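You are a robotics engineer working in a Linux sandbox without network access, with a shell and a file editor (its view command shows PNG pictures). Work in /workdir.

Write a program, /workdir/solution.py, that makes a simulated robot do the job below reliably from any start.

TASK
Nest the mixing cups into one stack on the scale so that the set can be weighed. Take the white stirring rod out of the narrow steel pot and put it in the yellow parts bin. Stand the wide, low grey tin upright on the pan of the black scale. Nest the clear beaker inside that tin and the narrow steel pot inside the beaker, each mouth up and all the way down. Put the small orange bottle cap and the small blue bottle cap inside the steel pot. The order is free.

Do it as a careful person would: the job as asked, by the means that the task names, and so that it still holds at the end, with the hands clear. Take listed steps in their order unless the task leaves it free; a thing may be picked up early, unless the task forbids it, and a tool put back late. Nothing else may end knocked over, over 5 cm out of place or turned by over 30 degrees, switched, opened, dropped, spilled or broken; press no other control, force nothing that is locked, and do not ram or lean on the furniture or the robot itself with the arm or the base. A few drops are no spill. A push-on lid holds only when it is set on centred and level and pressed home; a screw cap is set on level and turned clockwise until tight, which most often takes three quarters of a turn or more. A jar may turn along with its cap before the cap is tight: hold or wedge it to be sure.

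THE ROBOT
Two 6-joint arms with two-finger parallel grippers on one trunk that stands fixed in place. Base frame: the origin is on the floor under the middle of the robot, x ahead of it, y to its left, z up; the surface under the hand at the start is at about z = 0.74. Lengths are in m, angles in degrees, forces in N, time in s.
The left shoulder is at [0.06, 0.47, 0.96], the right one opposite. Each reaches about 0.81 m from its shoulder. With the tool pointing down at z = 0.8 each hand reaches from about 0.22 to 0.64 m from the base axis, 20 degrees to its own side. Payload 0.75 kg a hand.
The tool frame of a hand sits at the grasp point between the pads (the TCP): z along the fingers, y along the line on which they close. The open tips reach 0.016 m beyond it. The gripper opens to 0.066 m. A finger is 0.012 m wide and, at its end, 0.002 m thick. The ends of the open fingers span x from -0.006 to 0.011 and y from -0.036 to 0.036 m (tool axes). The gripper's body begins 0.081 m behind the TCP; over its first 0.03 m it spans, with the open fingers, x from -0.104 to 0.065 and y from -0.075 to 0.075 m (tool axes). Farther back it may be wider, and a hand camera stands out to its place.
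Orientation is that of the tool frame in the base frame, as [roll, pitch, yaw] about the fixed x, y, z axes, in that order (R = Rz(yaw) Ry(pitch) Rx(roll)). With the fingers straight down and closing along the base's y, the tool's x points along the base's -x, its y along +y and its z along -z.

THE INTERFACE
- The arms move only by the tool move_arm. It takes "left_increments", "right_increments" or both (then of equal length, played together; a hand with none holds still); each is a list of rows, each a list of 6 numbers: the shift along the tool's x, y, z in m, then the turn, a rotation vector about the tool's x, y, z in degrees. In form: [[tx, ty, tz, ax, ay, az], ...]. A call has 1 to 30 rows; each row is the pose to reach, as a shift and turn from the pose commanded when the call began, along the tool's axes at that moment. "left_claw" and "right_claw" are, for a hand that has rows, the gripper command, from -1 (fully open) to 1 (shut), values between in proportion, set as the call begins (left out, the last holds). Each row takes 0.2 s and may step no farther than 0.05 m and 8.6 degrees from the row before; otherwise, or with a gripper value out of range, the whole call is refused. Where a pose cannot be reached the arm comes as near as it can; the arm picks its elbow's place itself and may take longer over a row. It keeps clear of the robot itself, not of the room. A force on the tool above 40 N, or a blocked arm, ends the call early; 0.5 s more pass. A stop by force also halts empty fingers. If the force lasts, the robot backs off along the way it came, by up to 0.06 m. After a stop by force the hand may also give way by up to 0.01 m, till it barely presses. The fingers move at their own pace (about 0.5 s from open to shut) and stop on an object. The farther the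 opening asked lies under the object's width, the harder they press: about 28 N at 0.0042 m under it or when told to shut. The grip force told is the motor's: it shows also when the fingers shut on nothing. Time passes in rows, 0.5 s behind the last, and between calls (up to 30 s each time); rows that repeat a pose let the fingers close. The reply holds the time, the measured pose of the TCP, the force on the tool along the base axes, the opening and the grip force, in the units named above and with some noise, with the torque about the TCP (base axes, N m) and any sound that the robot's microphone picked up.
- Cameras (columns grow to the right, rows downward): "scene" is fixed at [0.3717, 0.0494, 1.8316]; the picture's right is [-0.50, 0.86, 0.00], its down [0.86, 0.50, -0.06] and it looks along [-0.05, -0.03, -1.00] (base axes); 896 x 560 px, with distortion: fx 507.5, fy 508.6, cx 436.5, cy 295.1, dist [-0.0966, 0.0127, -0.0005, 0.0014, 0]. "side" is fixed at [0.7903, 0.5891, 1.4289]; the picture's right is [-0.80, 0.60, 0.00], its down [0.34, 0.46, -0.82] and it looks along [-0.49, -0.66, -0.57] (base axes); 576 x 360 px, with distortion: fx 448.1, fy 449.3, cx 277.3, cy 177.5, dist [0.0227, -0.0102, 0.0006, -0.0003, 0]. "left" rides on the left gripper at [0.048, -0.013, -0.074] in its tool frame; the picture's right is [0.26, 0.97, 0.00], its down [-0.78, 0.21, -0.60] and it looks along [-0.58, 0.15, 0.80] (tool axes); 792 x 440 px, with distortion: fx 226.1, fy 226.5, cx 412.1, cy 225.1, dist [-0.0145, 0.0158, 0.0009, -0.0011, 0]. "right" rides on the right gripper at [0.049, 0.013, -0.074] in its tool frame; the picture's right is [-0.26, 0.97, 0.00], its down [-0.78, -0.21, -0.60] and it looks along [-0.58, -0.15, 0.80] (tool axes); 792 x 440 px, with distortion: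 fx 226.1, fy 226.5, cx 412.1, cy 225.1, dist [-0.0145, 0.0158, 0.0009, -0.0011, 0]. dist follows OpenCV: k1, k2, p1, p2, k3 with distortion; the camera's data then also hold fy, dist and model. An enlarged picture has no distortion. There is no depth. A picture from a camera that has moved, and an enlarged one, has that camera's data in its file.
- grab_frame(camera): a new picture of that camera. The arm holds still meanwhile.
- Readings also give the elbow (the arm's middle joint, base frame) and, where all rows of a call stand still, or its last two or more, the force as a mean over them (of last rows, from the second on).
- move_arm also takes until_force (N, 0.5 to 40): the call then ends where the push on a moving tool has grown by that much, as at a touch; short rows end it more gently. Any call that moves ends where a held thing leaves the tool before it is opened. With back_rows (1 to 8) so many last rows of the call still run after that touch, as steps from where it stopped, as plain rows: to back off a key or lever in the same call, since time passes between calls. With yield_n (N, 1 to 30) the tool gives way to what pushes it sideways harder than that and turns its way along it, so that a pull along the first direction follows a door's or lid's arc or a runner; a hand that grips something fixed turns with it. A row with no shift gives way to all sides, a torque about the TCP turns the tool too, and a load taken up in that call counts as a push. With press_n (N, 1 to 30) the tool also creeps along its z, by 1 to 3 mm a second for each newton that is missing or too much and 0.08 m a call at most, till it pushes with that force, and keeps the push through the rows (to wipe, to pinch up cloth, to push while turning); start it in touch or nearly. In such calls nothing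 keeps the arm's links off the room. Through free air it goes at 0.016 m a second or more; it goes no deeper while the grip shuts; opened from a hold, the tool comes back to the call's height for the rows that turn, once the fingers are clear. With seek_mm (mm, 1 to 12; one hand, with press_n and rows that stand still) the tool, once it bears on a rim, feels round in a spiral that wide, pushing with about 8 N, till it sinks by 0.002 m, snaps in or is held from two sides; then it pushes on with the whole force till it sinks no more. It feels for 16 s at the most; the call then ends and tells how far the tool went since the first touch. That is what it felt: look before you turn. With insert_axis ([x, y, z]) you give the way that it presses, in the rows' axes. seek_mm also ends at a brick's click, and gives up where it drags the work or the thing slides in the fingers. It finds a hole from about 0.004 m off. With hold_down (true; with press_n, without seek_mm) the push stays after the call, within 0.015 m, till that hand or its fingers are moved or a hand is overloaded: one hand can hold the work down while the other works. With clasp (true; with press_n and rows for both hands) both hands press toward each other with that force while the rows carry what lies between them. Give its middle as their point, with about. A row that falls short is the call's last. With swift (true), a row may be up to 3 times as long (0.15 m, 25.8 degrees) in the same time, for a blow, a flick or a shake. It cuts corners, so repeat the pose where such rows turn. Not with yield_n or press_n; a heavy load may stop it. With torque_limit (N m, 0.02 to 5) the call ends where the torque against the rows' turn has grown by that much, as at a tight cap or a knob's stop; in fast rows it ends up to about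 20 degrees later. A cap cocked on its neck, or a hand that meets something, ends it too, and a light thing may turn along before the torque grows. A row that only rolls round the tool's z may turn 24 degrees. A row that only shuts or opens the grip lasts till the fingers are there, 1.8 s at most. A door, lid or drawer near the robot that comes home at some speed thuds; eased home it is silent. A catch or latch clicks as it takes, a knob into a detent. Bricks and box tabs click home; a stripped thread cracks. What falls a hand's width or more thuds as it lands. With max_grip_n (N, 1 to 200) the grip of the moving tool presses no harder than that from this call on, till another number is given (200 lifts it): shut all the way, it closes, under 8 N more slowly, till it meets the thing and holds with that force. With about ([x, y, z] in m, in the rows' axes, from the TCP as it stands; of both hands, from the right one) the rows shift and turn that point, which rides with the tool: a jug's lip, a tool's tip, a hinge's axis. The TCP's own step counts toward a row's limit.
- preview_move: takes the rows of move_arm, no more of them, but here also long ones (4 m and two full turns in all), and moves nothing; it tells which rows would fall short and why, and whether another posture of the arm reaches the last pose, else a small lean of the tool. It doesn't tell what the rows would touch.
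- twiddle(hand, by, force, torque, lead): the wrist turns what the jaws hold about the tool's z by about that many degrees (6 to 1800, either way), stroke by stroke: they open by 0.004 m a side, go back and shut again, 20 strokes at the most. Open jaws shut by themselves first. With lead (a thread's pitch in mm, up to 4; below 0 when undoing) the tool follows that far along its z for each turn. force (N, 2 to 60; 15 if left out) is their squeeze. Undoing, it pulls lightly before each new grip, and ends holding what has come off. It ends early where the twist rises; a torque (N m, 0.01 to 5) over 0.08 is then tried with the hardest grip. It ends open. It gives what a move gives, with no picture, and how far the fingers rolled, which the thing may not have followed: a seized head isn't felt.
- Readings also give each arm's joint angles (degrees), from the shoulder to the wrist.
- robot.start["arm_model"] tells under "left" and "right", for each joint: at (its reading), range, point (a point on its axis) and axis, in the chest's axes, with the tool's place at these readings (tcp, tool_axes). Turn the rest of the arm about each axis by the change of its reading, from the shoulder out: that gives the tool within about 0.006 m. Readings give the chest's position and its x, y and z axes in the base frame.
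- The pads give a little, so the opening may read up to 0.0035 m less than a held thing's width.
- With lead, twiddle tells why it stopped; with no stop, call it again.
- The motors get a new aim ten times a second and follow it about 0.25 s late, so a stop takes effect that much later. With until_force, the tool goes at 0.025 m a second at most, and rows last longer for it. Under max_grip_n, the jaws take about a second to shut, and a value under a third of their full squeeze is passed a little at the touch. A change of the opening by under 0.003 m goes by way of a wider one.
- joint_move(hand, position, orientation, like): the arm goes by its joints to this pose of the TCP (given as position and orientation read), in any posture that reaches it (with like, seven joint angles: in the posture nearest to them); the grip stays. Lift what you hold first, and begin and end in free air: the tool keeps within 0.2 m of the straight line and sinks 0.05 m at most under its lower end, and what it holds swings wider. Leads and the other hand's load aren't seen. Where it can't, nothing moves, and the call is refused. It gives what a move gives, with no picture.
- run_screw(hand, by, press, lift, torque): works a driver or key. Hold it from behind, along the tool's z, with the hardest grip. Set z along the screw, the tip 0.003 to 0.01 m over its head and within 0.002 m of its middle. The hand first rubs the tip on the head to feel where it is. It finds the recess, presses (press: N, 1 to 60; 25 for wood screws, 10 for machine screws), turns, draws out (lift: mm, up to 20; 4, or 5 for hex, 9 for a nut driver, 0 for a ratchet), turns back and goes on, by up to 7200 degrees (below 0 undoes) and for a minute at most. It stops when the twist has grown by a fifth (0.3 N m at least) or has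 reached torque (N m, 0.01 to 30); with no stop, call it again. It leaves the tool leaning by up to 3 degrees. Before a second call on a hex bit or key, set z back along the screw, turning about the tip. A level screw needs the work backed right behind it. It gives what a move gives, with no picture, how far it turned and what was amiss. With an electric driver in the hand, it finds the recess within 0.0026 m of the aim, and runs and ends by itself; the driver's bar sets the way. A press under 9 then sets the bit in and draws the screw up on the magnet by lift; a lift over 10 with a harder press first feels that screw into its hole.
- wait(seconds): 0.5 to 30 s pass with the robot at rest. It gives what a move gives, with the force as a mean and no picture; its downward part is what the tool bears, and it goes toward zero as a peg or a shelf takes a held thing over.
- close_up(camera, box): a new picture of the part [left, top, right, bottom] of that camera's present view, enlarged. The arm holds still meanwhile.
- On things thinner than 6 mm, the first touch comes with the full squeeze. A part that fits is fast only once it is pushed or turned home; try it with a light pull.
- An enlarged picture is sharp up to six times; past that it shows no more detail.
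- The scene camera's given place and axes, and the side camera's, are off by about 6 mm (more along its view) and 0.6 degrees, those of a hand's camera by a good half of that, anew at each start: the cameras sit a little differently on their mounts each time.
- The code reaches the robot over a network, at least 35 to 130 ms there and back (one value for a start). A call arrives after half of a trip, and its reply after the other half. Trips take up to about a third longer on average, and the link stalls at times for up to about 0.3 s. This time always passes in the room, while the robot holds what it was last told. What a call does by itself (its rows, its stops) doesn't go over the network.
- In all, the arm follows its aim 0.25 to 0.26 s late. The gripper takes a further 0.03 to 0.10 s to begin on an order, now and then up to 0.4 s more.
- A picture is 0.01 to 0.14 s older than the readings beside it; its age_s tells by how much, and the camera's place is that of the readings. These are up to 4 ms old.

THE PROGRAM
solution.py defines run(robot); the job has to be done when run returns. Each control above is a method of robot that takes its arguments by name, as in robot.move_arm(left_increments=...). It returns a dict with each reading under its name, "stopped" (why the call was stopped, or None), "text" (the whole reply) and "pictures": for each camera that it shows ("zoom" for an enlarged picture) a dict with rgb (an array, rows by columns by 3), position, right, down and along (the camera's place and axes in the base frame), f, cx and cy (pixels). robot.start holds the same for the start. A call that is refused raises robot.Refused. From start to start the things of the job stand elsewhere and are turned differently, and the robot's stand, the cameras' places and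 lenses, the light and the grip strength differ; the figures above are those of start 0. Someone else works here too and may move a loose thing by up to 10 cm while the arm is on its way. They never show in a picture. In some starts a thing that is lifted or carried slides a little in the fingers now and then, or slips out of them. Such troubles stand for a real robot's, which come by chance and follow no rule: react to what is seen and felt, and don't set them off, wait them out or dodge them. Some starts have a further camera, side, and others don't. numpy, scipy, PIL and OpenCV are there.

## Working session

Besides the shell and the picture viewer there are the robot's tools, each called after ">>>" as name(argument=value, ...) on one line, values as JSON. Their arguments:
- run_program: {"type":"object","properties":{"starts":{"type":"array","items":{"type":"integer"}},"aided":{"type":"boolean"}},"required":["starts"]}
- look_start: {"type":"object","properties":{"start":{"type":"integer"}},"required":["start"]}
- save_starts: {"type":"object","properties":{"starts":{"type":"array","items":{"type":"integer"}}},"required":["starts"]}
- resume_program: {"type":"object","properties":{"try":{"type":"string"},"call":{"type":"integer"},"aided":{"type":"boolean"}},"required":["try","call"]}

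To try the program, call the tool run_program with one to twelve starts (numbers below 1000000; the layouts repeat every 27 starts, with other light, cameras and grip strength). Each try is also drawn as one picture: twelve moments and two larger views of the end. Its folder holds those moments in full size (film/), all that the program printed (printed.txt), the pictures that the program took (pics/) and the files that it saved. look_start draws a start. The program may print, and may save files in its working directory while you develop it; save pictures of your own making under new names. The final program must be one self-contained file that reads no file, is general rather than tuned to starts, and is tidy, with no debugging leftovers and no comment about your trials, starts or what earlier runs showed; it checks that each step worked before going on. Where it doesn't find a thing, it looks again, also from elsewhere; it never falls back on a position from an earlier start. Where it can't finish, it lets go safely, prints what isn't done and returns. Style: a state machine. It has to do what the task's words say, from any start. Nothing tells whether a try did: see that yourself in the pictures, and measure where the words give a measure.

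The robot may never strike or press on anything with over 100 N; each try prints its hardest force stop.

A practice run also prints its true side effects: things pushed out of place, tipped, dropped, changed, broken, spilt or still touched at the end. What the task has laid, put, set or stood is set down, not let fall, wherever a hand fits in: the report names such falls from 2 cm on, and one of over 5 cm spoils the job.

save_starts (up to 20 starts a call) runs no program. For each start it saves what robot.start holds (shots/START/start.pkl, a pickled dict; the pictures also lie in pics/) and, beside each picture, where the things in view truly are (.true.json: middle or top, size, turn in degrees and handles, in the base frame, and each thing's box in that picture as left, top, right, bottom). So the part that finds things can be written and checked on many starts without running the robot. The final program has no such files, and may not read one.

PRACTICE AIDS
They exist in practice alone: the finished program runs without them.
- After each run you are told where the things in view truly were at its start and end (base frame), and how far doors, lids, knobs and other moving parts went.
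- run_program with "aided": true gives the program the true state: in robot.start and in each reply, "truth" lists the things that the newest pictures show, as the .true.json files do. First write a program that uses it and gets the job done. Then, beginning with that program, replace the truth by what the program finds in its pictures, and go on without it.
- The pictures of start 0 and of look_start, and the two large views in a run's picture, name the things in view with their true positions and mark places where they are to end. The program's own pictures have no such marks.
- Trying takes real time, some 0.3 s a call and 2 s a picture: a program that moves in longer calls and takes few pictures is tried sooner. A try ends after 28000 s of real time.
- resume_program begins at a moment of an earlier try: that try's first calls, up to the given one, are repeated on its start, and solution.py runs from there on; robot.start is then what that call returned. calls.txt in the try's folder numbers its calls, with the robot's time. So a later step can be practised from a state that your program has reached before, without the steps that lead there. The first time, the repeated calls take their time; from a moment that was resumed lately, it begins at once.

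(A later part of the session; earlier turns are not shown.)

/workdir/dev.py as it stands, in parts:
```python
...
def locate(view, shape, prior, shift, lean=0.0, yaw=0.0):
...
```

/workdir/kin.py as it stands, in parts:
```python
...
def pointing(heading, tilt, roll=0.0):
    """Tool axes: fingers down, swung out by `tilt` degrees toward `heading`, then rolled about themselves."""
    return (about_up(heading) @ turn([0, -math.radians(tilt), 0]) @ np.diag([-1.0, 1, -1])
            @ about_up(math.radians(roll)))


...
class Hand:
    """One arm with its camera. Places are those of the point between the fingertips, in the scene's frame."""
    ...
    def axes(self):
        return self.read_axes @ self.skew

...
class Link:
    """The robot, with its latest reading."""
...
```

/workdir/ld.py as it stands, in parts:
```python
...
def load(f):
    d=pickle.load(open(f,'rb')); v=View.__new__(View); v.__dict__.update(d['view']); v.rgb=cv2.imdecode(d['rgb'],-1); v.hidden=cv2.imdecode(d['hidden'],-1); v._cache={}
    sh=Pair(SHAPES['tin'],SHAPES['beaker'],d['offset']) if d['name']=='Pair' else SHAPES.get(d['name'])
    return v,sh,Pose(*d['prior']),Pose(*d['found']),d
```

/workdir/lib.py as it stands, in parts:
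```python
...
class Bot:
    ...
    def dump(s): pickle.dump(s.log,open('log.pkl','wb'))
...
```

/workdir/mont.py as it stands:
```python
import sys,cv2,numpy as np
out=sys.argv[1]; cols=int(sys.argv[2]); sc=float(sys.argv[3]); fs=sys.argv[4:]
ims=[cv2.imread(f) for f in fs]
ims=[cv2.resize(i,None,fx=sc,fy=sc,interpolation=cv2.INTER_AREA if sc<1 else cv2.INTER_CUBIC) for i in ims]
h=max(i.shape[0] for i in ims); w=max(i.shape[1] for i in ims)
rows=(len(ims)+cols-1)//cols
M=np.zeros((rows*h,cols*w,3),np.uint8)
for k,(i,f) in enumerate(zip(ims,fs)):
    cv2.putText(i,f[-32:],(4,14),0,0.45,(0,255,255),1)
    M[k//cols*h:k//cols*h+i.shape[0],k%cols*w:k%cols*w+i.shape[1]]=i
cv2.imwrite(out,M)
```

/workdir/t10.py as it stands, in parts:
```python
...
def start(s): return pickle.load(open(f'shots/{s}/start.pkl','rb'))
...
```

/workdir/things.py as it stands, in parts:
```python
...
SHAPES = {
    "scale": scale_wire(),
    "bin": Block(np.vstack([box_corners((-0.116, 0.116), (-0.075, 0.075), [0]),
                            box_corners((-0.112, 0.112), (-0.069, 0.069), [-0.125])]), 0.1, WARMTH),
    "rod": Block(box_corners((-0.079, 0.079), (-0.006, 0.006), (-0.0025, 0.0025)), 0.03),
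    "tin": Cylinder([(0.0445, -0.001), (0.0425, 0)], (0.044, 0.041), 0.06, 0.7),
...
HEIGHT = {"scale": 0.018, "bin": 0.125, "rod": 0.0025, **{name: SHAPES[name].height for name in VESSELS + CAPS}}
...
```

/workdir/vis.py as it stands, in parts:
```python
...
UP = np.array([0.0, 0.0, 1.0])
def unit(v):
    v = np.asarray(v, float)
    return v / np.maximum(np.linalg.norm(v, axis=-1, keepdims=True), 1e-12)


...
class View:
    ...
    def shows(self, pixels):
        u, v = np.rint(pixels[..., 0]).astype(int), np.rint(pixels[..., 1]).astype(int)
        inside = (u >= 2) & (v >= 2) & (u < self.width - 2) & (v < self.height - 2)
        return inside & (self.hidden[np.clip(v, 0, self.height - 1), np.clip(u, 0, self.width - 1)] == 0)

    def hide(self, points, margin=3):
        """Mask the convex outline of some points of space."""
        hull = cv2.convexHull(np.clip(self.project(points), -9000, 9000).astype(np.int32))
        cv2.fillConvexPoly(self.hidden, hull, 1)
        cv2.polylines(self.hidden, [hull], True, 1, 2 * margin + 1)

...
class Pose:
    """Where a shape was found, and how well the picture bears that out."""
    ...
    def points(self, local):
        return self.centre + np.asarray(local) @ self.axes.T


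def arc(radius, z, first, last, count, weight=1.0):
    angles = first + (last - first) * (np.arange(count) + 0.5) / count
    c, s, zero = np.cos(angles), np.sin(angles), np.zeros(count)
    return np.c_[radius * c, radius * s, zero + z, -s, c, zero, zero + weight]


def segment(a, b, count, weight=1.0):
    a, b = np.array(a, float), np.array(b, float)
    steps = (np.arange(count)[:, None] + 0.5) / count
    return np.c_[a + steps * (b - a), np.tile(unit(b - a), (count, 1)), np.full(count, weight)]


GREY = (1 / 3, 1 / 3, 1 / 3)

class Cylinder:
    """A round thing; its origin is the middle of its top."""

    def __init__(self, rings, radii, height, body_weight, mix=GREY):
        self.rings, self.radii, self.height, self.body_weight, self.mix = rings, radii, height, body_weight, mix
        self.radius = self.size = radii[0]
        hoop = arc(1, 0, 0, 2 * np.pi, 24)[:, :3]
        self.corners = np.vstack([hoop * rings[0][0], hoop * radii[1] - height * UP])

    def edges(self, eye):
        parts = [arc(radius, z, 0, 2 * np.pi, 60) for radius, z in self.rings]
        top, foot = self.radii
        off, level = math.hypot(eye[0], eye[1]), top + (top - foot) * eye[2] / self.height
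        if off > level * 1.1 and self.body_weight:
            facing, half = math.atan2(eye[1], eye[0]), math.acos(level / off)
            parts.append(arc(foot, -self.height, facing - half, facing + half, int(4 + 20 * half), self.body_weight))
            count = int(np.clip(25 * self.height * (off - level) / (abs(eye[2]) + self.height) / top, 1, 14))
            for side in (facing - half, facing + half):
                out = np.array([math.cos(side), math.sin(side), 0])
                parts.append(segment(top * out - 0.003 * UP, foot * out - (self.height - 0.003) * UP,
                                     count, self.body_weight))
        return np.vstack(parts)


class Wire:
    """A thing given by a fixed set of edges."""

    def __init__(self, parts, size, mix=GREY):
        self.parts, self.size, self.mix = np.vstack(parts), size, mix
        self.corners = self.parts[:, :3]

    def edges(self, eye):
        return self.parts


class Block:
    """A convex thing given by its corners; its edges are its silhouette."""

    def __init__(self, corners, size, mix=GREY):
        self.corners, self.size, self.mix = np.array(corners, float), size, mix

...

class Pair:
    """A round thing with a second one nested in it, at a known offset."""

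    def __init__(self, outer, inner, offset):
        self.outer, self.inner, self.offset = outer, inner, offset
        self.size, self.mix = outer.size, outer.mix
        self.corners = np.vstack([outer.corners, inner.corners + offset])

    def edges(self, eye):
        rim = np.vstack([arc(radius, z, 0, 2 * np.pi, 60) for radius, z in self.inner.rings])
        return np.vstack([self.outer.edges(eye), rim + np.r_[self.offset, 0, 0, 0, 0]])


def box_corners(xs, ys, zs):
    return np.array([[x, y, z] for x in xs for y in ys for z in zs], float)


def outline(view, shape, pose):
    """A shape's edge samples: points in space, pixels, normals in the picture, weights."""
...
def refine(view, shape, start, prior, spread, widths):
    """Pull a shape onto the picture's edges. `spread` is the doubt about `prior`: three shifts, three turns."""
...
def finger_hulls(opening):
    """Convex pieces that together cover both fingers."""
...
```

View /workdir/runs/029_start63/film.png

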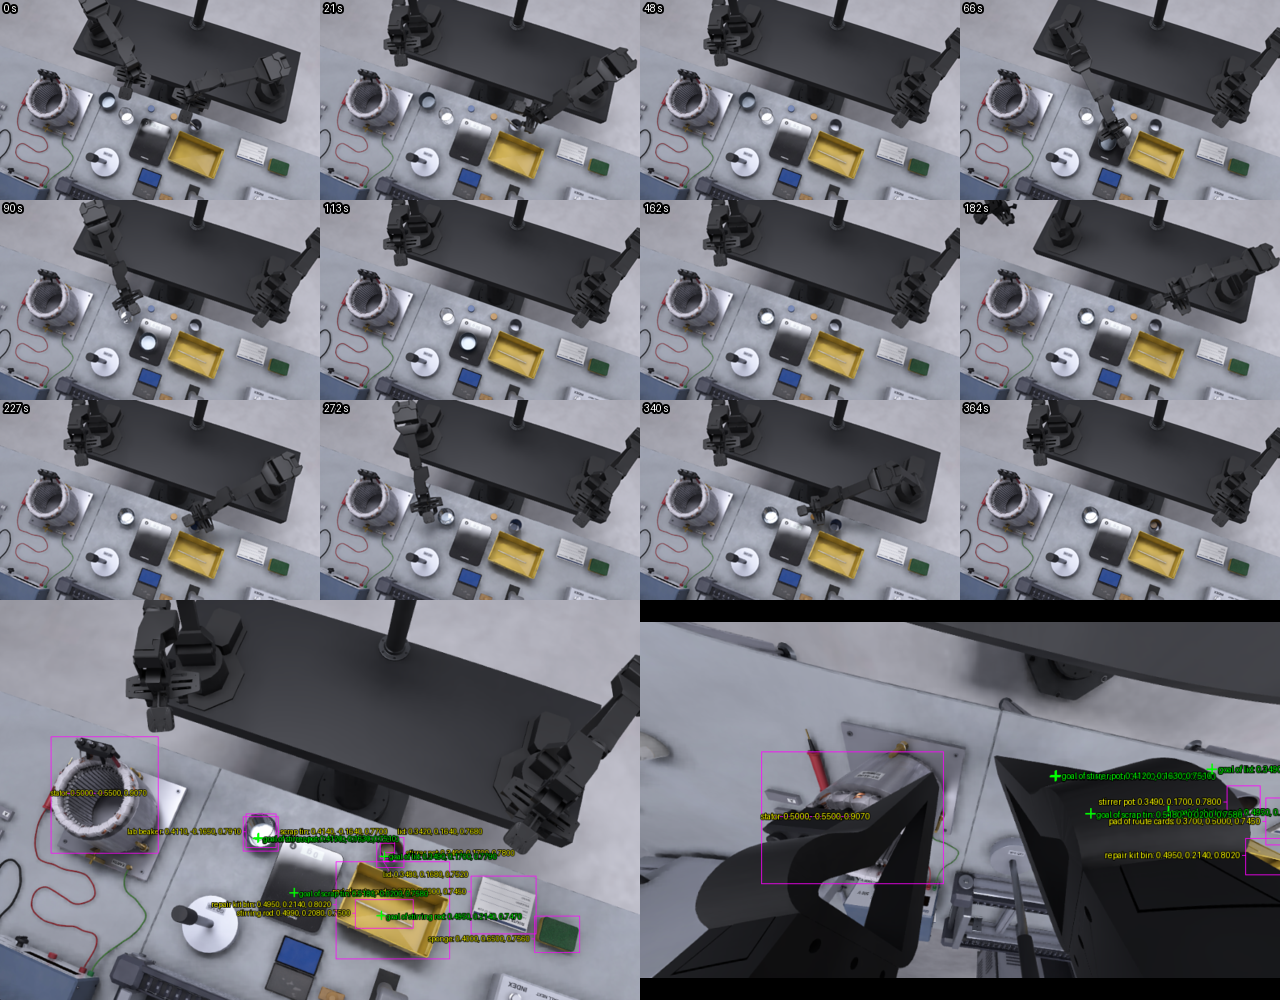

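```bash
cd /workdir; grep -v -E 'confirm|fit_upright|^SURVEY|^PLAN|find_|^  AT|measure_load' runs/029_start55/log.txt | cut -c1-200 | awk '/==> ..pot/{f=1} f' | head -64
```

```text
  ==> ('pot', 'left', 0, -1) host beaker tilt 28 cost 3.0 [497.6  14.3 877. ]
APPROACH #171 t=195 w 0.0396 tip [ 259.1  395.1 1080. ] bias [-10.2   6.9   1.6] skew [ 0.5 -0.3 -0.1]
   L080 #174 sight pot off [-0.5 -0.   3. ] lean [0.1 1.1] sup 0.80 seen 0.96
   L081 #176 sight pot off [ 0.7 -0.4 -0. ] lean [-0.6 -0.3] sup 0.88 seen 0.85
GRASP #176 t=204 w 0.0295 tip [317.6 192.8 834.9] bias [-10.4   6.3  -1.3] skew [ 0.4  0.6 -0.1]
  load [ -2.2  29.4 -11.7] lean [0.5 0.5] w 0.004
CARRY #181 t=210 w 0.0040 tip [320.6 192.8 825.1] bias [-10.4   6.3  -1.3] skew [ 0.4  0.6 -0.1]
ALIGN #182 t=215 w 0.0040 tip [525.9  78.9 935.8] bias [-10.4   6.3  -1.3] skew [ 0.4  0.6 -0.1]
   L084 #184 sight tin off [  4.9 -22.1   4.3] lean [-0.9  1. ] sup 0.84 seen 0.70
   L085 #184 sight_beaker beaker off [ 2.7 -6.8  0.9] lean [ 0. -0.] sup 0.25 seen 0.68
  XX Setback the beaker is not where it was seen
RECOVER #184 t=215 w 0.0040 tip [522.7  99.1 932.5] bias [-13.6  26.5  -4.5] skew [0.2 1.9 0. ]
   sink #187 7.0 lag -1.9 side [-0.3 -0.4] F [-1.1, 2.5, 6.3] w 0.0040 EST mid [-165.9  220.9] TRUE mid [-163.8  199.8] tilt 1 z [0.747, 0.829] EST foot z 0.7455
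   sink #189 7.0 lag 2.9 side [ 2.4 -2.2] F [-3.8, 4.8, 13.8] w 0.0040 EST mid [-166.2  220.5] TRUE mid [-163.8  199.8] tilt 1 z [0.74, 0.822] EST foot z 0.7383
  ==> ('pot', 'left', -15, -1) host beaker tilt 26 cost 3.7 [497.7  14.3 877. ]
APPROACH #200 t=233 w 0.0101 tip [ 258.8  397.1 1080.5] bias [-10.    6.4  -0. ] skew [0.2 1.9 0. ]
   L092 #203 sight pot off [-1.4  0.7  1. ] lean [ 0.5 -0.9] sup 0.83 seen 1.00
   L093 #206 sight pot off [ 1.3 -0.8  0.1] lean [ 0. -0.] sup 0.88 seen 0.85
GRASP #206 t=245 w 0.0299 tip [312.  197.2 834.7] bias [-10.4   7.3  -1.4] skew [0.2 0.8 0. ]
  load [ -1.2  28.8 -12. ] lean [0.7 0.9] w 0.0032
CARRY #211 t=250 w 0.0032 tip [312.3 196.5 821.4] bias [-10.4   7.3  -1.4] skew [0.2 0.8 0. ]
ALIGN #212 t=254 w 0.0029 tip [375.9 -15.2 937. ] bias [-10.4   7.3  -1.4] skew [0.2 0.8 0. ]
   L096 #214 sight tin off [ 1.4  1.5 -2.6] lean [0.6 0.3] sup 0.88 seen 0.62
   L097 #214 sight_beaker beaker off [-5.1 -1.5  3.7] lean [-0.  0.] sup 0.76 seen 0.58
   L099 #217 sight Pair off [-0.7  0.1 -1.4] lean [0. 0.] sup 0.79 seen 0.38
   L101 #220 sight Pair off [ 0.3 -0.2  0.2] lean [0. 0.] sup 0.76 seen 0.41
  load [ -0.6  29.1 -10.8] lean [0.2 0.3] w 0.0029
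LOWER #220 t=259 w 0.0029 tip [466.7  -2.1 939.1] bias [-12.6   5.3   1.1] skew [-0.4  0.9  0.3]
   sink #226 20.0 lag 7.3 side [0.  0.5] F [21.1, -23.0, 3.3] w 0.0029 EST mid [0.9 1.4] TRUE mid [-1.8  0.8] tilt 1 z [0.864, 0.945] EST foot z 0.8671
  !! #231 stopped in row 3 (left hand): the force on the tool passed its limit at 40 N (the readings are from after the stop); the commanded pose is now the measured one | left joints allow a turn abo
  XX Blocked the left arm stopped: stopped in row 3 (left hand): the force on the tool passed its limit at 40 N (the readings are from after the stop); the commanded pose is now the measured one
RECOVER #231 t=272 w 0.0029 tip [467.   -3.4 938.7] bias [-12.6   5.3   1.1] skew [-0.4  0.9  0.3]
   sink #235 7.0 lag 1.2 side [-3.   0.7] F [2.0, -1.5, 5.7] w 0.0029 EST mid [-154.3  192.4] TRUE mid [-156.8  192.8] tilt 7 z [0.748, 0.837] EST foot z 0.7552
   sink #237 7.0 lag 6.0 side [ 1.1 -3.2] F [0.2, 0.1, 11.1] w 0.0029 EST mid [-157.5  193.1] TRUE mid [-159.8  193.8] tilt 6 z [0.74, 0.827] EST foot z 0.7458
  ==> ('pot', 'left', 0, -1) host beaker tilt 28 cost 3.0 [497.   14.5 877. ]
APPROACH #260 t=292 w 0.0097 tip [ 256.5  399.  1076. ] bias [-9.9  6.6 -1.3] skew [-0.4  0.9  0.3]
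   L109 #263 sight pot off [-0.1  1.4  0.4] lean [-0.2 -0.7] sup 0.80 seen 0.94
   L110 #265 sight pot off [ 1.2 -0.2  0. ] lean [-0.3 -0.1] sup 0.87 seen 0.83
GRASP #265 t=306 w 0.0299 tip [316.2 183.6 835.2] bias [-10.7   6.1  -1.3] skew [ 0.4  0.6 -0.1]
  load [ -2.   29.4 -11.1] lean [1.1 0.3] w 0.004
CARRY #270 t=312 w 0.0040 tip [316.5 185.  824.1] bias [-10.7   6.1  -1.3] skew [ 0.4  0.6 -0.1]
ALIGN #271 t=317 w 0.0040 tip [522.7  76.9 940.1] bias [-10.7   6.1  -1.3] skew [ 0.4  0.6 -0.1]
   L113 #273 sight tin off [  3.6 -21.5   5.1] lean [-1.4  0.6] sup 0.86 seen 0.69
   L114 #273 sight_beaker beaker off [ 5.1 -9.1  0.9] lean [-0.  0.] sup 0.24 seen 0.62
  XX Setback the beaker is not where it was seen
RECOVER #273 t=317 w 0.0040 tip [522.1  97.1 935.4] bias [-11.4  26.3  -6.1] skew [ 0.8  2.1 -0.3]
   sink #276 7.0 lag -1.7 side [-0.  -0.5] F [-2.0, 1.9, 6.2] w 0.0040 EST mid [-163.3  209.1] TRUE mid [-161.8  187.8] tilt 2 z [0.745, 0.827] EST foot z 0.7423
   sink #278 7.0 lag 4.6 side [ 1.5 -2.4] F [-2.0, 2.2, 17.6] w 0.0040 EST mid [-163.2  208.5] TRUE mid [-160.8  187.8] tilt 1 z [0.74, 0.821] EST foot z 0.7359
  ==> ('pot', 'left', 15, -1) host beaker tilt 30 cost 4.8 [497.1  14.5 877. ]
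APPROACH #301 t=336 w 0.0101 tip [ 255.2  398.3 1078. ] bias [-9.7  6.2 -1.3] skew [ 0.8  2.1 -0.3]
   L121 #304 sight pot off [-2.1  0.9  0.1] lean [ 2.4 -1. ] sup 0.86 seen 0.92
   L122 #309 sight pot off [ 1.   0.7 -0.7] lean [-0.3 -0.1] sup 0.90 seen 0.82
GRASP #309 t=354 w 0.0299 tip [324.3 174.3 836.7] bias [-11.1   5.7  -1.5] skew [ 0.5 -0.2 -0.2]
  load [ -1.2  29.5 -10.4] lean [-0.1  3.4] w 0.0036
CARRY #314 t=360 w 0.0036 tip [324.4 174.8 822.7] bias [-11.1   5.7  -1.5] skew [ 0.5 -0.2 -0.2]
ALIGN #315 t=364 w 0.0036 tip [501.1  83.8 939.5] bias [-11.1   5.7  -1.5] skew [ 0.5 -0.2 -0.2]
   L125 #317 sight tin off [ 14.1 -21.5   2.2] lean [-1.4  1.2] sup 0.82 seen 0.72
   L126 #317 sight_beaker beaker off [-8.6 11.1 -3.8] lean [ 0. -0.] sup 0.38 seen 0.81
  XX Setback the beaker is not where it was seen
RECOVER #317 t=364 w 0.0036 tip [490.  102.8 939.5] bias [-22.2  24.8  -1.6] skew [0.1 1.6 0. ]
   sink #320 7.0 lag -1.2 side [-0.4  0.7] F [-1.1, 0.4, 6.4] w 0.0036 EST mid [-169.7  204.4] TRUE mid [-158.8  183.8] tilt 4 z [0.745, 0.829] EST foot z 0.7470
   sink #322 7.0 lag 3.8 side [ 1.  -1.5] F [-2.2, -1.1, 11.6] w 0.0040 EST mid [-170.2  205.1] TRUE mid [-158.8  186.8] tilt 2 z [0.74, 0.822] EST foot z 0.7403
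  ==> ('pot', 'left', -15, -1) host beaker tilt 26 cost 3.6 [497.1  14.5 877. ]
APPROACH #345 t=383 w 0.0097 tip [ 256.   398.6 1077.7] bias [-9.9  6.4 -1.4] skew [0.1 1.6 0. ]
```

```bash
cd /workdir; grep -v -E 'confirm|fit_upright|^SURVEY|^PLAN|find_|^  AT|measure_load' runs/029_start59/log.txt | cut -c1-230 | grep -B7 -A1 -m2 XX; echo; grep -E 'bear|gauge|XX|^PRESS' runs/029_start57/log.txt runs/029_start59/log.txt runs/029_start55/log.txt -h | cut -c1-260
```

```text
CARRY #51 t=67 w 0.0024 tip [ 306.8 -178.6  797.6] bias [ 9.7 -0.2 -0.3] skew [ 0.  -0.6 -0. ]
ALIGN #52 t=72 w 0.0020 tip [498.3  -2.3 812.7] bias [ 9.7 -0.2 -0.3] skew [ 0.  -0.6 -0. ]
   L028 #53 has_moved scale off [-0.8  0.6 -3.9] lean [-0.  0.] sup 0.83 seen 0.66
  load [-0.6 41.5 -8.5] lean [-10.4  -3.7] w 0.002
LOWER #54 t=72 w 0.0020 tip [498.3  -2.3 812.7] bias [ 9.7 -0.2 -0.3] skew [ 0.  -0.6 -0. ]
   sink #57 15.0 lag 7.7 side [3.7 1.4] F [18.1, 17.4, 12.1] w 0.0022 EST mid [ -7.4 -13.2] TRUE mid [-13. -18.] tilt 9 z [0.758, 0.835] EST foot z 0.7665
RELEASE #57 t=76 w 0.0022 tip [501.7  -1.8 808.5] bias [ 9.7 -0.2 -0.3] skew [ 0.  -0.6 -0. ]
  XX Blocked the right arm does not reach [ 0.5 -0.   0.8]
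RECOVER #58 t=77 w 0.0122 tip [499.5  -4.1 802.3] bias [ 9.7 -0.2 -0.3] skew [ 0.  -0.6 -0. ]
--
   sink #98 13.0 lag 13.4 side [0.7 3.3] F [2.0, 4.7, 12.5] w 0.0040 EST mid [ 1.  -0.1] TRUE mid [ 0.4 -3.8] tilt 5 z [0.761, 0.863] EST foot z 0.7712
RELEASE #98 t=120 w 0.0040 tip [438.4  34.4 851.7] bias [6.9 0.4 6.2] skew [-1.4  5.3  0.6]
   L048 #101 sight beaker off [3.  2.7 6.6] lean [-2.3  0.9] sup 0.81 seen 0.78
  ==> ('tin', 'left', 30, 1) host scale tilt 10 cost 16.9 [475.2  36.8 818. ]
APPROACH #122 t=127 w 0.0198 tip [ 280.3  384.5 1080.3] bias [ 8.4 -3.6 -0.5] skew [ 1.7  0.6 -0.7]
   L056 #125 sight tin off [ 2.8 -7.  -2.9] lean [-5.8  5.1] sup 0.71 seen 0.76
  !! #127 stopped in row 4 (left hand): the force on the tool passed its limit at 48 N (the readings are from after the stop); the commanded pose is now the measured one | left joints allow a turn about the tool's z of: [200.0, -1
  XX Blocked the left arm stopped: stopped in row 4 (left hand): the force on the tool passed its limit at 48 N (the readings are from after the stop); the commanded pose is now the measured one
RECOVER #127 t=143 w 0.0338 tip [484.5  41.9 865.1] bias [12.5 -2.7  7.3] skew [-1.7  7.6 -0.2]

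PRESS #284 t=296 w 0.0086 tip [ 282.5 -388.9 1086.7] bias [11.9 -0.9  3.7] skew [-2.2 -0.5  1. ]
   gauge 21.4 TRUE 20
   bear #325 from [ 0.8  1.9 26.3] z 26.3 26.7 28.1 23.7 21.0 17.6 17.5 16.6 16.1 15.9 14.6 14.0 13.5 13.1 12.8 12.2 11.9 11.6 11.4 11.2 11.1 11.1 side [0.8 0.6] F [-6.7, -5.7, 3.6]
   gauge 13.3 TRUE 13
  XX Setback the pot still stands over the beaker
PRESS #338 t=451 w 0.0000 tip [ 280.3 -389.3 1085.6] bias [11.9 -0.9  3.7] skew [-2.6  1.6  1.4]
   gauge 12.4 TRUE 13
   bear #365 from [ 1.4 -1.1 16.2] z 16.2 16.7 15.4 13.7 10.9 10.7 9.9 9.8 9.7 9.6 9.0 8.9 9.1 9.2 side [ 0.5 -0.8] F [-3.5, -4.0, 2.1]
   gauge 11.8 TRUE 12
  XX Setback the pot still stands over the beaker
PRESS #378 t=538 w 0.0000 tip [ 280.8 -394.2 1078.4] bias [11.9 -0.9  3.7] skew [-2.6 -1.1  1.4]
   gauge 11.1 TRUE 12
   bear #404 from [ 2.3  1.7 16.6] z 16.6 17.1 14.7 11.8 9.4 8.8 6.6 6.6 6.6 6.5 6.1 6.1 6.4 7.4 side [-0.5 -0.2] F [-6.4, -6.3, 0.6]
   gauge 11.4 TRUE 11
  XX Setback the pot still stands over the beaker
PRESS #417 t=624 w 0.0000 tip [ 277.6 -387.5 1080.6] bias [11.9 -0.9  3.7] skew [-2.2 -1.4  1.1]
   gauge 11.0 TRUE 11
   bear #481 from [ 1.4  1.9 16.1] z 16.1 11.6 7.1 6.5 6.3 5.8 5.8 5.7 5.5 5.4 3.6 2.3 1.3 0.1 -0.5 -1.4 -2.1 -2.5 -3.4 -3.9 -4.3 -4.9 -5.3 -5.6 -6.0 -6.5 -6.9 -7.8 -8.3 -9.1 -9.4 -9.6 -9.3 -9.4 side [0.7 0.8] F [-5.3, -5.1, 15.8]
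  XX Setback the beaker is not where it was seen
PRESS #494 t=895 w 0.0000 tip [ 285.  -387.7 1080.7] bias [11.9 -0.9  3.7] skew [ -2.8 -15.1   1.4]
  XX Setback the pot is not to be made out in the beaker
PRESS #506 t=912 w 0.0438 tip [ 281.  -389.8 1082. ] bias [11.9 -0.9  3.7] skew [  0.1 -20.8  -1.2]
  XX Setback the tin is not where it was seen
  XX Blocked the right arm does not reach [ 0.5 -0.   0.8]
  XX Blocked the left arm stopped: stopped in row 4 (left hand): the force on the tool passed its limit at 48 N (the readings are from after the stop); the commanded pose is now the measured one
PRESS #294 t=320 w 0.0098 tip [ 278.8  394.4 1076.4] bias [8.9 2.4 1.9] skew [ 0.5 -2.  -0.8]
  XX Setback the pot is not to be made out in the beaker
PRESS #307 t=334 w 0.0438 tip [ 278.8  394.6 1075.7] bias [8.9 2.4 1.9] skew [ 0.3 -6.7 -0.8]
   gauge 19.7 TRUE 20
   bear #359 from [ 2.  -1.6 24.5] z 24.5 23.4 16.5 13.9 9.9 7.4 6.7 4.4 2.3 1.4 0.8 0.3 -0.3 -3.9 -5.8 -7.6 -9.5 -11.0 -12.1 -13.2 -14.6 -16.0 -17.2 -18.1 -18.4 -18.6 -18.9 -19.1 -19.1 -19.0 side [ 0.2 -0.1] F [1.6, 0.1, 17.7]
   gauge -7.9 TRUE -6
   bear #376 from [ 19.2 -20.9  -3.9] z -3.9 -6.5 -8.7 -11.1 -14.0 -18.0 -21.5 side [-0.6 -0.1] F [4.3, -3.5, 6.3]
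   gauge -7.3 TRUE -6
   bear #392 from [ 19.4 -19.8  -3.9] z -3.9 -7.3 -9.2 -11.4 -14.2 -17.3 -20.8 side [ 0.6 -0.7] F [2.9, -4.2, 5.8]
  XX Setback the pot is not to be made out in the beaker
PRESS #404 t=586 w 0.0120 tip [ 277.2 -392.7 1081. ] bias [ 7.3 -1.8  0.1] skew [-3.6  6.   1.5]
   gauge -8.6 TRUE -6
   gauge -5.6 TRUE -6
   bear #433 from [16.7 24.  -3.8] z -3.8 -6.2 -7.2 -8.5 -8.3 -7.9 -7.8 -7.6 -7.5 -7.4 -7.5 -7.5 side [-0.5  0.2] F [2.3, 1.0, 11.7]
   gauge -6.3 TRUE -4
  XX Setback the pot is not all the way down
PRESS #444 t=678 w 0.0000 tip [ 277.5  390.7 1083. ] bias [8.9 2.4 1.9] skew [ 0.5 24.  -0.4]
   gauge 10.4 TRUE -4
   bear #503 from [ 3.  -0.9 17.2] z 17.2 17.2 17.3 17.1 17.1 17.0 16.9 16.4 16.0 15.7 15.2 14.9 14.7 14.4 14.1 13.9 13.7 13.1 12.7 12.4 12.0 11.5 11.1 11.0 10.8 10.7 10.6 10.5 10.3 side [ 0.9 -0.1] F [-3.9, 4.1, 23.7]
   gauge -9.4 TRUE -6
  XX Blocked the left arm stopped: stopped in row 6 (left hand): the force on the tool passed its limit at 44 N (the readings are from after the stop); the commanded pose is now the measured one
PRESS #528 t=935 w 0.0000 tip [ 276.5 -391.9 1079.6] bias [ 7.3 -1.8  0.1] skew [-1.9 21.5  0.8]
   gauge 9.2 TRUE -6
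   bear #560 from [-4.  -2.9  1.4] z 1.4 -2.5 -6.7 -11.5 -14.0 -19.7 -19.8 -19.7 -19.8 -20.1 -20.1 -20.3 -20.5 -20.6 -20.6 -20.7 -21.5 -21.8 -21.9 -61.6 side [-13.6 -11.1] F [-0.2, -2.0, 3.4]
   gauge 8.5 TRUE -4
  XX Setback the pot still stands over the beaker
PRESS #574 t=1030 w 0.0000 tip [ 277.5  388.6 1082.9] bias [8.9 2.4 1.9] skew [ 2.9 26.6 -0.6]
   gauge 6.3 TRUE -4
   bear #586 from [ 0.9 -4.6 18.3] z 18.3 18.3 18.4 18.3 side [ 2.  -1.3] F [9.7, -12.2, 33.7]
  XX Blocked the left arm stopped: stopped in row 3 (left hand): the force on the tool passed its limit at 40 N (the readings are from after the stop); the commanded pose is now the measured one
  XX Setback the tin is not where it was seen
  XX Blocked the left arm stopped: stopped in row 5 (left hand): the force on the tool passed its limit at 40 N (the readings are from after the stop); the commanded pose is now the measured one
  XX Setback the tin is not where it was seen
  XX Setback the tin is not where it was seen
  XX Setback the beaker is not where it was seen
  XX Blocked the left arm stopped: stopped in row 3 (left hand): the force on the tool passed its limit at 40 N (the readings are from after the stop); the commanded pose is now the measured one
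  XX Setback the beaker is not where it was seen
  XX Setback the beaker is not where it was seen
PRESS #392 t=441 w 0.0097 tip [ 258.9  396.4 1074.9] bias [-9.7  6.5 -1.5] skew [-0.1  0.7  0.1]
   gauge 22.3 TRUE 21
   bear #424 from [ 2.1 -2.8 29.3] z 29.3 30.8 30.4 22.2 19.5 18.4 18.6 17.3 16.6 16.1 15.5 15.1 14.5 14.3 14.2 14.4 14.4 side [-0.2  0. ] F [-2.2, 1.9, 0.3]
   gauge 17.7 TRUE 16
  XX Setback the pot still stands over the beaker
PRESS #438 t=551 w 0.0115 tip [ 259.8 -375.8 1079.7] bias [-10.6  14.4  -0.1] skew [ 2.5  1.3 -1. ]
   gauge 17.3 TRUE 16
   bear #491 from [ 2.3  0.1 23.6] z 23.6 20.7 18.6 16.6 17.3 13.9 13.9 13.6 13.4 12.4 11.9 11.4 11.1 10.8 10.8 10.5 10.2 10.0 10.0 9.9 9.5 9.0 8.7 8.3 8.5 8.5 8.3 side [0.4 0.1] F [-4.0, -5.1, 2.3]
   gauge 10.4 TRUE 11
  XX Setback the pot still stands over the beaker
```

```bash
cd /workdir; python mont.py v/a.jpg 3 0.56 runs/029_start55/L084.jpg runs/029_start55/L096.jpg runs/029_start63/L056.jpg runs/029_start63/L042.jpg runs/029_start63/L025.jpg runs/029_start63/L044.jpg; cat ld.py | head -30; python - <<'E'
import pickle,numpy as np
s=pickle.load(open('shots/0/start.pkl','rb'))
m=s['arm_model']['left']; print(np.round(m['point'],3).tolist(), m['range'], m['at'])
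p=np.array(m['point']); print(np.linalg.norm(np.diff(p,axis=0),axis=1))
E
for r in runs/029*; do awk '/^ALIGN/{f=1} /^LOWER|^RECOVER/{f=0} f&&/ sight /{print $4,$5,$6,$7,$8,$9,$10,$11,$12,$13,$14,$15,$16,$17,$18; f=0}' $r/log.txt; done | sort
```

```text
from things import *
import pickle
np.set_printoptions(suppress=True,precision=1,linewidth=200)
def load(f):
    d=pickle.load(open(f,'rb')); v=View.__new__(View); v.__dict__.update(d['view']); v.rgb=cv2.imdecode(d['rgb'],-1); v.hidden=cv2.imdecode(d['hidden'],-1); v._cache={}
    sh=Pair(SHAPES['tin'],SHAPES['beaker'],d['offset']) if d['name']=='Pair' else SHAPES.get(d['name'])
    return v,sh,Pose(*d['prior']),Pose(*d['found']),d
[[0.06, 0.47, -0.048], [0.06, 0.47, 0.0], [0.06, 0.47, 0.0], [0.143, 0.318, 0.252], [0.238, 0.143, 0.277], [0.286, 0.056, 0.29], [0.285, 0.058, 0.185]] [[-175.0, 175.0], [-104.0, 70.0], [0.0, 0.0], [2.0, 178.0], [-175.0, 175.0], [-105.0, 126.0], [-175.0, 175.0]] [61.39, 23.35, 0.0, 59.42, 0.01, 98.02, 61.34]
[0.048      0.         0.30583429 0.2000142  0.1000071  0.1048104 ]
pot off [ 1.6 -1.2 2.8] lean [0.8 0.7] sup 0.79 seen 0.90  
pot off [ 2.4 -0.3 4.1] lean [-1.5 0. ] sup 0.65 seen 0.85 
pot off [-1. 0.4 1.4] lean [ 0.5 -1.2] sup 0.78 seen 0.89  
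pot off [-1. 0.6 0.8] lean [ 0.1 -0.1] sup 0.78 seen 0.90  
pot off [-1.4 0.3 0.8] lean [ 0.4 -0.2] sup 0.71 seen 0.87  
pot off [-1.4 1.7 3. ] lean [ 1.8 -3.3] sup 0.71 seen 0.89 
pot off [-3.8 0.7 2.3] lean [-0.2 0.4] sup 0.89 seen 0.92   
pot off [-4.2 1.9 4.8] lean [-0.4 -2.7] sup 0.70 seen 1.00   
pot off [-4.4 -0.4 3.7] lean [ 1.8 -3.5] sup 0.80 seen 0.84  
pot off [-4.9 2.6 2.6] lean [ 0.5 -0. ] sup 0.76 seen 1.00 
pot off [0.8 0.7 4.2] lean [-1.4 -2.1] sup 0.89 seen 0.96   
pot off [1.7 1.9 1.1] lean [0.7 1. ] sup 0.82 seen 0.58  
tin off [ 0.2 5.1 -0. ] lean [ 0.2 -2.6] sup 0.77 seen 0.66
tin off [ 0.8 -8.1 -1.1] lean [2. 1.] sup 0.74 seen 0.72  
tin off [ 0.9 -2.7 -4.6] lean [-0.2 0. ] sup 0.75 seen 0.71 
tin off [ 1.4 1.5 -2.6] lean [0.6 0.3] sup 0.88 seen 0.62  
tin off [ 1.9 1.5 -3.3] lean [0.5 0.4] sup 0.88 seen 0.59  
tin off [ 1.9 3.3 -1.6] lean [ 0.3 -1.1] sup 0.83 seen 0.59 
tin off [ 14.1 -21.5 2.2] lean [-1.4 1.2] sup 0.82 seen 0.72  
tin off [ 2.4 4.1 -4.8] lean [ 0. -3.9] sup 0.80 seen 0.71 
tin off [ 3.3 9.7 -13.1] lean [ 3.3 -4.1] sup 0.57 seen 0.43 
tin off [ 3.6 -21.5 5.1] lean [-1.4 0.6] sup 0.86 seen 0.69  
tin off [ 3.8 -0.6 -4. ] lean [-0.9 -0.4] sup 0.82 seen 0.68 
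tin off [ 3.9 -0.4 -3.9] lean [ 0.9 -0.7] sup 0.77 seen 0.73 
tin off [ 4.9 -22.1 4.3] lean [-0.9 1. ] sup 0.84 seen 0.70 
tin off [ 6.9 8.4 -1.7] lean [0.1 0.2] sup 0.74 seen 0.88  
tin off [-1.7 -2.9 -1. ] lean [ 1.4 -0.9] sup 0.88 seen 0.64 
tin off [-3. -2.7 -7.4] lean [-3.1 -3.3] sup 0.80 seen 0.64   
```

View /workdir/v/a.jpg

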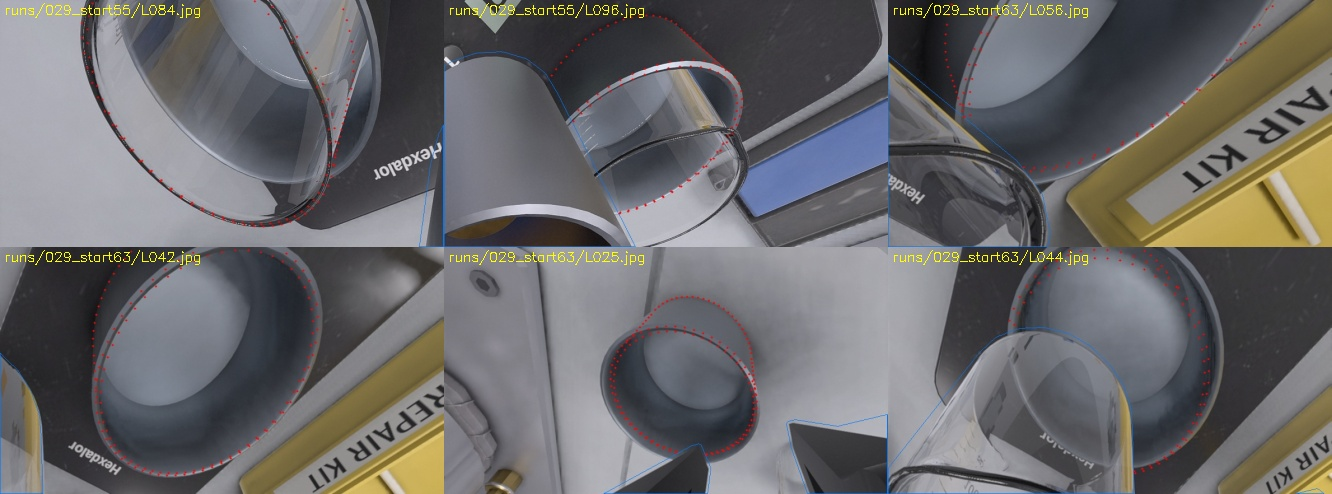

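```bash
cd /workdir; cat t18.py; cat > t21.py <<'E'
from plan import *
import pickle, copy
class R: start=pickle.load(open('shots/0/start.pkl','rb'))
link=Link(R); h=Hand(link,'right')
def seen(host,hostz,load,tilt,side,back,across,wall,depth,lift=0.01):
    top=np.array([0.5,-0.47,hostz]); lt=top+[-back,across,HEIGHT[load]+lift]
    tip=lt+[0.6*depth*math.tan(math.radians(tilt)),side*wall,-depth]; axes=pointing(0,tilt)
    v=copy.copy(link.lens['right']); v.hidden=np.zeros_like(v.hidden); v.axes=axes@h.mount; v.place=tip-axes@h.eye_to_tip
    for hull in finger_hulls(0.004): v.hide(tip+hull@axes.T)
    v.hide(lt+SHAPES[load].corners,4); v.hidden[:15]=1
    _,px,_,w=outline(v,SHAPES[host],Pose(top))
    return (w*v.shows(px)).sum()/w.sum()
for host,z,load,wall,depth,tilts in (('tin',.818,'beaker',.0315,.024,(12,24,34)),('beaker',.835,'pot',.03,.011,(8,16))):
  for tilt in tilts:
    for side in (1,):
        print(host,'tilt',tilt,'side',side,' across -90..90')
        for back in (0,.03,.06,.09): print('  back',back,' '.join('%.2f'%seen(host,z,load,tilt,side,back,a,wall,depth) for a in np.arange(-.09,.091,.03)), '|', ' '.join('%.2f'%seen(host,z,load,tilt,-side,back,a,wall,depth) for a in np.arange(-.09,.091,.03)))
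E
python t21.py
```

```text
from t10 import *
from plan import *
import sys,time
class R: pass
Hand.clears_robot=lambda *a: True
def world(s):
    r=R(); r.start=start(s); L=Link(r); hands=[Hand(L,'left'),Hand(L,'right')]; th=things(s); B=Bench(); v=L.lens['scene']
    for h,sg in zip(hands,(1,-1)):
        p=np.array([.27,sg*.39,1.08]); q=h.path(h.tip,h.joints(),[(p,h.posture(p,0))],.04)[-1]; at,A,_,_=h.chain.forward(q)
        L.reading=dict(L.reading); L.reading[h.name+'_position']=at; L.reading[h.name+'_orientation']=Rotation.from_matrix(A).as_euler('xyz',degrees=True)
        j=np.zeros(7); j[h.chain.used]=np.degrees(q); L.reading[h.name+'_joint angles']=j; h.goal=p,A
    for n,k in {'scale':'bench scale pan','bin':'repair kit bin','tin':'scrap tin','beaker':'lab beaker','pot':'stirrer pot','blue cap':'blue','orange cap':'orange'}.items():
        t=th[k]; B.settle(v,n,Pose(np.r_[(t.get('centre') or t['top'])[:2],BENCH+HEIGHT[n]],about_up(math.radians(t['yaw']+90))))
    B.at['rod']=leaning_rod(B.at['pot'],-np.pi/2); return B,hands
if __name__=='__main__':
  for s in range(int(sys.argv[1]),int(sys.argv[2])):
    B,hands=world(s); P=Planner(B,hands); o='%2d'%s; t0=time.time()
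    for i in range(11):
        t=P.next()
        if not t: break
        if isinstance(t,Push): o+=' | push %s t%d'%(t.hand.name[0],t.tilt); B.seated=True
        elif t.name=='rod':
            o+=' rod %s h%.0f c%.1f'%(t.hand.name[0],np.degrees(t.heading),t.cost()); B.at['rod']=Pose(B.at['bin'].centre-.1185*UP,B.at['bin'].axes)
        else:
            o+=' | %s%s %s t%d%s%s c%.1f'%(t.name[:3],'' if t.host else '>%.2f,%.2f'%tuple(t.target[:2]),t.hand.name[0],t.tilt,' y%.0f'%np.degrees(t.yaw) if t.yaw else '','+' if t.side>0 else '-' if t.side else '',t.cost())
            d=t.target-B.at[t.name].centre; B.at[t.name]=Pose(t.target-(.06*UP if t.name in CAPS and t.host else 0))
            if t.name=='pot':
                for c in CAPS: B.at[c]=Pose(B.at[c].centre+d)
    print(o,'%.0fs'%(time.time()-t0),[n for n in HOST if not B.is_done(n)] or '',flush=True)
tin tilt 12 side 1  across -90..90
  back 0 0.74 0.60 0.63 0.58 0.37 0.41 0.50 | 0.21 0.15 0.14 0.35 0.56 0.68 1.00
  back 0.03 0.93 0.59 0.45 0.24 0.00 0.18 0.32 | 0.38 0.33 0.07 0.00 0.35 0.50 0.69
  back 0.06 0.66 0.45 0.33 0.17 0.00 0.00 0.00 | 0.34 0.00 0.00 0.00 0.23 0.37 0.50
  back 0.09 0.48 0.37 0.25 0.06 0.00 0.00 0.00 | 0.00 0.00 0.00 0.00 0.05 0.25 0.36
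tin tilt 24 side 1  across -90..90
  back 0 0.53 0.38 0.29 0.35 0.34 0.44 0.58 | 0.16 0.10 0.07 0.15 0.30 0.42 0.88
  back 0.03 0.83 0.65 0.52 0.28 0.00 0.30 0.43 | 0.19 0.14 0.11 0.00 0.40 0.59 0.90
  back 0.06 1.00 0.65 0.44 0.26 0.00 0.00 0.20 | 0.37 0.26 0.00 0.00 0.33 0.48 0.65
  back 0.09 0.72 0.50 0.36 0.20 0.00 0.00 0.00 | 0.26 0.00 0.00 0.00 0.21 0.37 0.53
tin tilt 34 side 1  across -90..90
  back 0 0.40 0.28 0.20 0.19 0.16 0.25 0.47 | 0.11 0.07 0.02 0.10 0.24 0.35 0.63
  back 0.03 0.61 0.40 0.39 0.23 0.12 0.31 0.47 | 0.11 0.08 0.05 0.02 0.36 0.53 0.89
  back 0.06 0.91 0.64 0.50 0.27 0.00 0.00 0.29 | 0.18 0.20 0.00 0.00 0.35 0.55 0.78
  back 0.09 1.00 0.71 0.48 0.29 0.00 0.00 0.00 | 0.29 0.00 0.00 0.00 0.29 0.48 0.67
beaker tilt 8 side 1  across -90..90
  back 0 1.00 0.84 0.60 0.42 0.32 0.43 0.58 | 0.49 0.40 0.40 0.38 0.53 0.73 1.00
  back 0.03 0.86 0.57 0.41 0.16 0.00 0.04 0.38 | 0.61 0.38 0.00 0.00 0.31 0.49 0.76
  back 0.06 0.54 0.44 0.28 0.03 0.00 0.00 0.00 | 0.50 0.08 0.00 0.00 0.13 0.32 0.46
  back 0.09 0.22 0.18 0.04 0.02 0.00 0.00 0.00 | 0.33 0.01 0.00 0.00 0.01 0.03 0.17
beaker tilt 16 side 1  across -90..90
  back 0 0.77 0.81 0.60 0.47 0.38 0.49 0.64 | 0.48 0.27 0.21 0.40 0.52 0.76 1.00
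  back 0.03 1.00 0.81 0.48 0.20 0.00 0.24 0.44 | 0.61 0.42 0.16 0.00 0.39 0.58 1.00
  back 0.06 0.73 0.56 0.37 0.13 0.00 0.00 0.06 | 0.51 0.21 0.00 0.00 0.22 0.41 0.63
  back 0.09 0.45 0.37 0.24 0.03 0.00 0.00 0.00 | 0.39 0.00 0.00 0.00 0.02 0.24 0.37
```

```bash
cd /workdir; mkdir -p old/v2; cp vis.py kin.py things.py plan.py job.py dev.py old/v2/
python - <<'E'
s=open('vis.py').read()
a=s.index('class Cylinder:'); b=s.index('class Wire:')
s=s[:a]+'''class Cylinder:
    """A round thing; its origin is the middle of its top. Rings and floor are given by radius and level."""

    def __init__(self, rings, radii, height, body_weight, mix=GREY, floor=None):
        self.rings, self.radii, self.height, self.body_weight = rings, radii, height, body_weight
        self.mix, self.floor = mix, floor
        self.radius = self.size = radii[0]
        hoop = arc(1, 0, 0, 2 * np.pi, 24)[:, :3]
        self.corners = np.vstack([hoop * rings[0][0], hoop * radii[1] - height * UP])

    def edges(self, eye):
        parts = [arc(radius, z, 0, 2 * np.pi, 60) for radius, z in self.rings]
        top, foot = self.radii
        off, level = math.hypot(eye[0], eye[1]), top + (top - foot) * eye[2] / self.height
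        if off > level * 1.1 and self.body_weight:
            facing, half = math.atan2(eye[1], eye[0]), math.acos(level / off)
            parts.append(arc(foot, -self.height, facing - half, facing + half, int(4 + 20 * half), self.body_weight))
            count = int(np.clip(25 * self.height * (off - level) / (abs(eye[2]) + self.height) / top, 1, 14))
            for side in (facing - half, facing + half):
                out = np.array([math.cos(side), math.sin(side), 0])
                parts.append(segment(top * out - 0.003 * UP, foot * out - (self.height - 0.003) * UP,
                                     count, self.body_weight))
        if self.floor:
            ring = arc(*self.floor, 0, 2 * np.pi, 60)
            at_mouth = ring[:, :2] + (eye[:2] - ring[:, :2]) * ring[:, 2:3] / (ring[:, 2:3] - eye[2])
            parts.append(ring[np.linalg.norm(at_mouth, axis=1) < self.rings[-1][0]])
        return np.vstack(parts)

    def hides(self, points, eye):
        """For each point, whether this thing stands between it and the eye."""
        probes = points[:, None] + unit(eye - points)[:, None] * np.arange(0.001, 0.13, 0.002)[:, None]
        within = (np.linalg.norm(probes[..., :2], axis=-1) < self.radius) & (np.abs(probes[..., 2] / self.height + 0.5) < 0.5)
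        return within.any(1)


class Nest:
    """A clear vessel with an opaque one in it, whose rim stands over its own by `rise`."""

    def __init__(self, outer, inner, rise):
        self.outer, self.inner, self.shift = outer, inner, rise * UP
        self.size, self.mix = outer.size, outer.mix
        self.corners = np.vstack([outer.corners, inner.corners + self.shift])

    def edges(self, eye):
        outer, inner = self.outer.edges(eye), self.inner.edges(eye - self.shift)
        inner[:, :3] += self.shift
        return np.vstack([outer[~self.inner.hides(outer[:, :3] - self.shift, eye - self.shift)], inner])


'''+s[b:]
a=s.index('class Pair:'); b=s.index('def box_corners')
s=s[:a]+s[b:]
open('vis.py','w').write(s)
s=open('ld.py').read()
s=s.replace("sh=Pair(SHAPES['tin'],SHAPES['beaker'],d['offset']) if d['name']=='Pair' else SHAPES.get(d['name'])","sh=Nest(SHAPES['beaker'],SHAPES['pot'],d['offset'][2]) if d['name']=='Nest' else SHAPES.get(d['name'])")
s+='''
def draw(v,sh,p,txt=''):
    im=(255*(v.rgb/255.)**.75).astype(np.uint8); u=outline(v,sh,p)[1]
    for q in u[v.shows(u)]: cv2.circle(im,tuple((q*16).round().astype(int)),20,(255,0,0),-1,cv2.LINE_AA,4)
    im=np.ascontiguousarray(im[...,::-1]); cv2.putText(im,txt,(5,22),0,.7,(0,255,255),2); return im
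def sheet(ims,cols,f,w=440):
    ims=[cv2.resize(i,(w,int(w*440/792)),interpolation=cv2.INTER_AREA) for i in ims]
    while len(ims)%cols: ims.append(0*ims[0])
    cv2.imwrite(f,np.vstack([np.hstack(ims[i:i+cols]) for i in range(0,len(ims),cols)]))
'''
open('ld.py','w').write(s)
E
cat > t22.py <<'E'
from ld import *
import glob,re
fs=[]
for r in sorted(glob.glob('runs/029*')):
    goal=None
    for l in open(r+'/log.txt'):
        if '==>' in l: goal=l.split("'")[1]
        m=re.match(r'\s+(L\d+) #\d+ sight tin',l)
        if m and goal in('tin','beaker') and int(m[1][1:])<62: fs.append(r+'/'+m[1]+'.pkl')
print(len(fs)); pickle.dump(fs,open('v/tinfs.pkl','wb'))
res={}
for f in fs[::2]:
    v,sh,pr,fo,d=load(f)
    for r in (.039,.040,.041):
      for z in (-.054,-.056,-.058):
        s=Cylinder(sh.rings,sh.radii,.06,.7,floor=(r,z))
        p=refine(v,s,fo,fo,np.r_[[.004]*3,.04,.04,1e-7],[6,4,3,2.5,2.5,2,2]); res.setdefault((r,z),[]).append(p.support)
for k,x in res.items(): print(k,'%.3f'%np.mean(x))
E
python t22.py
```

```text
38
(0.039, -0.054) 0.639
(0.039, -0.056) 0.647
(0.039, -0.058) 0.655
(0.04, -0.054) 0.642
(0.04, -0.056) 0.648
(0.04, -0.058) 0.649
(0.041, -0.054) 0.638
(0.041, -0.056) 0.641
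(0.041, -0.058) 0.651
```

```bash
cd /workdir; cat > t23.py <<'E'
from ld import *
fs=pickle.load(open('v/tinfs.pkl','rb')); ims=[]
for f in ['runs/029_start63/L025.pkl','runs/029_start63/L042.pkl','runs/029_start63/L026.pkl',fs[7]]:
    v,sh,pr,fo,d=load(f)
    s=Cylinder(sh.rings,sh.radii,.06,.7,floor=(.04,-.057))
    p=locate(v,s,pr,*d['args']); ims.append(draw(v,s,p,'%s %.2f'%((p.centre-pr.centre)*1000,p.support)))
sheet(ims,2,'v/a.jpg',700)
E
python t23.py; python -c "
import json;print([ (t['name'],t.get('size')) for t in json.load(open('/workdir/shots/0/pics/000_scene.true.json'))['things']] )" 2>/dev/null || (ls shots/0 shots/0/pics; head -c 900 shots/0/pics/000_scene.true.json)
```

```text
[('stirring rod', [0.012, 0.005, 0.16]), ('repair kit bin', [0.15, 0.235, 0.125]), ('scrap tin', [0.09, 0.088, 0.06]), ('bench scale pan', [0.146, 0.14]), ('lab beaker', [0.075, 0.071, 0.095]), ('stirrer pot', [0.064, 0.062, 0.08]), ('lid', [0.036, 0.036, 0.016]), ('lid', [0.036, 0.036, 0.016]), ('bench scale tare button', None), ('bench scale', [0.17, 0.22, 0.018])]
```

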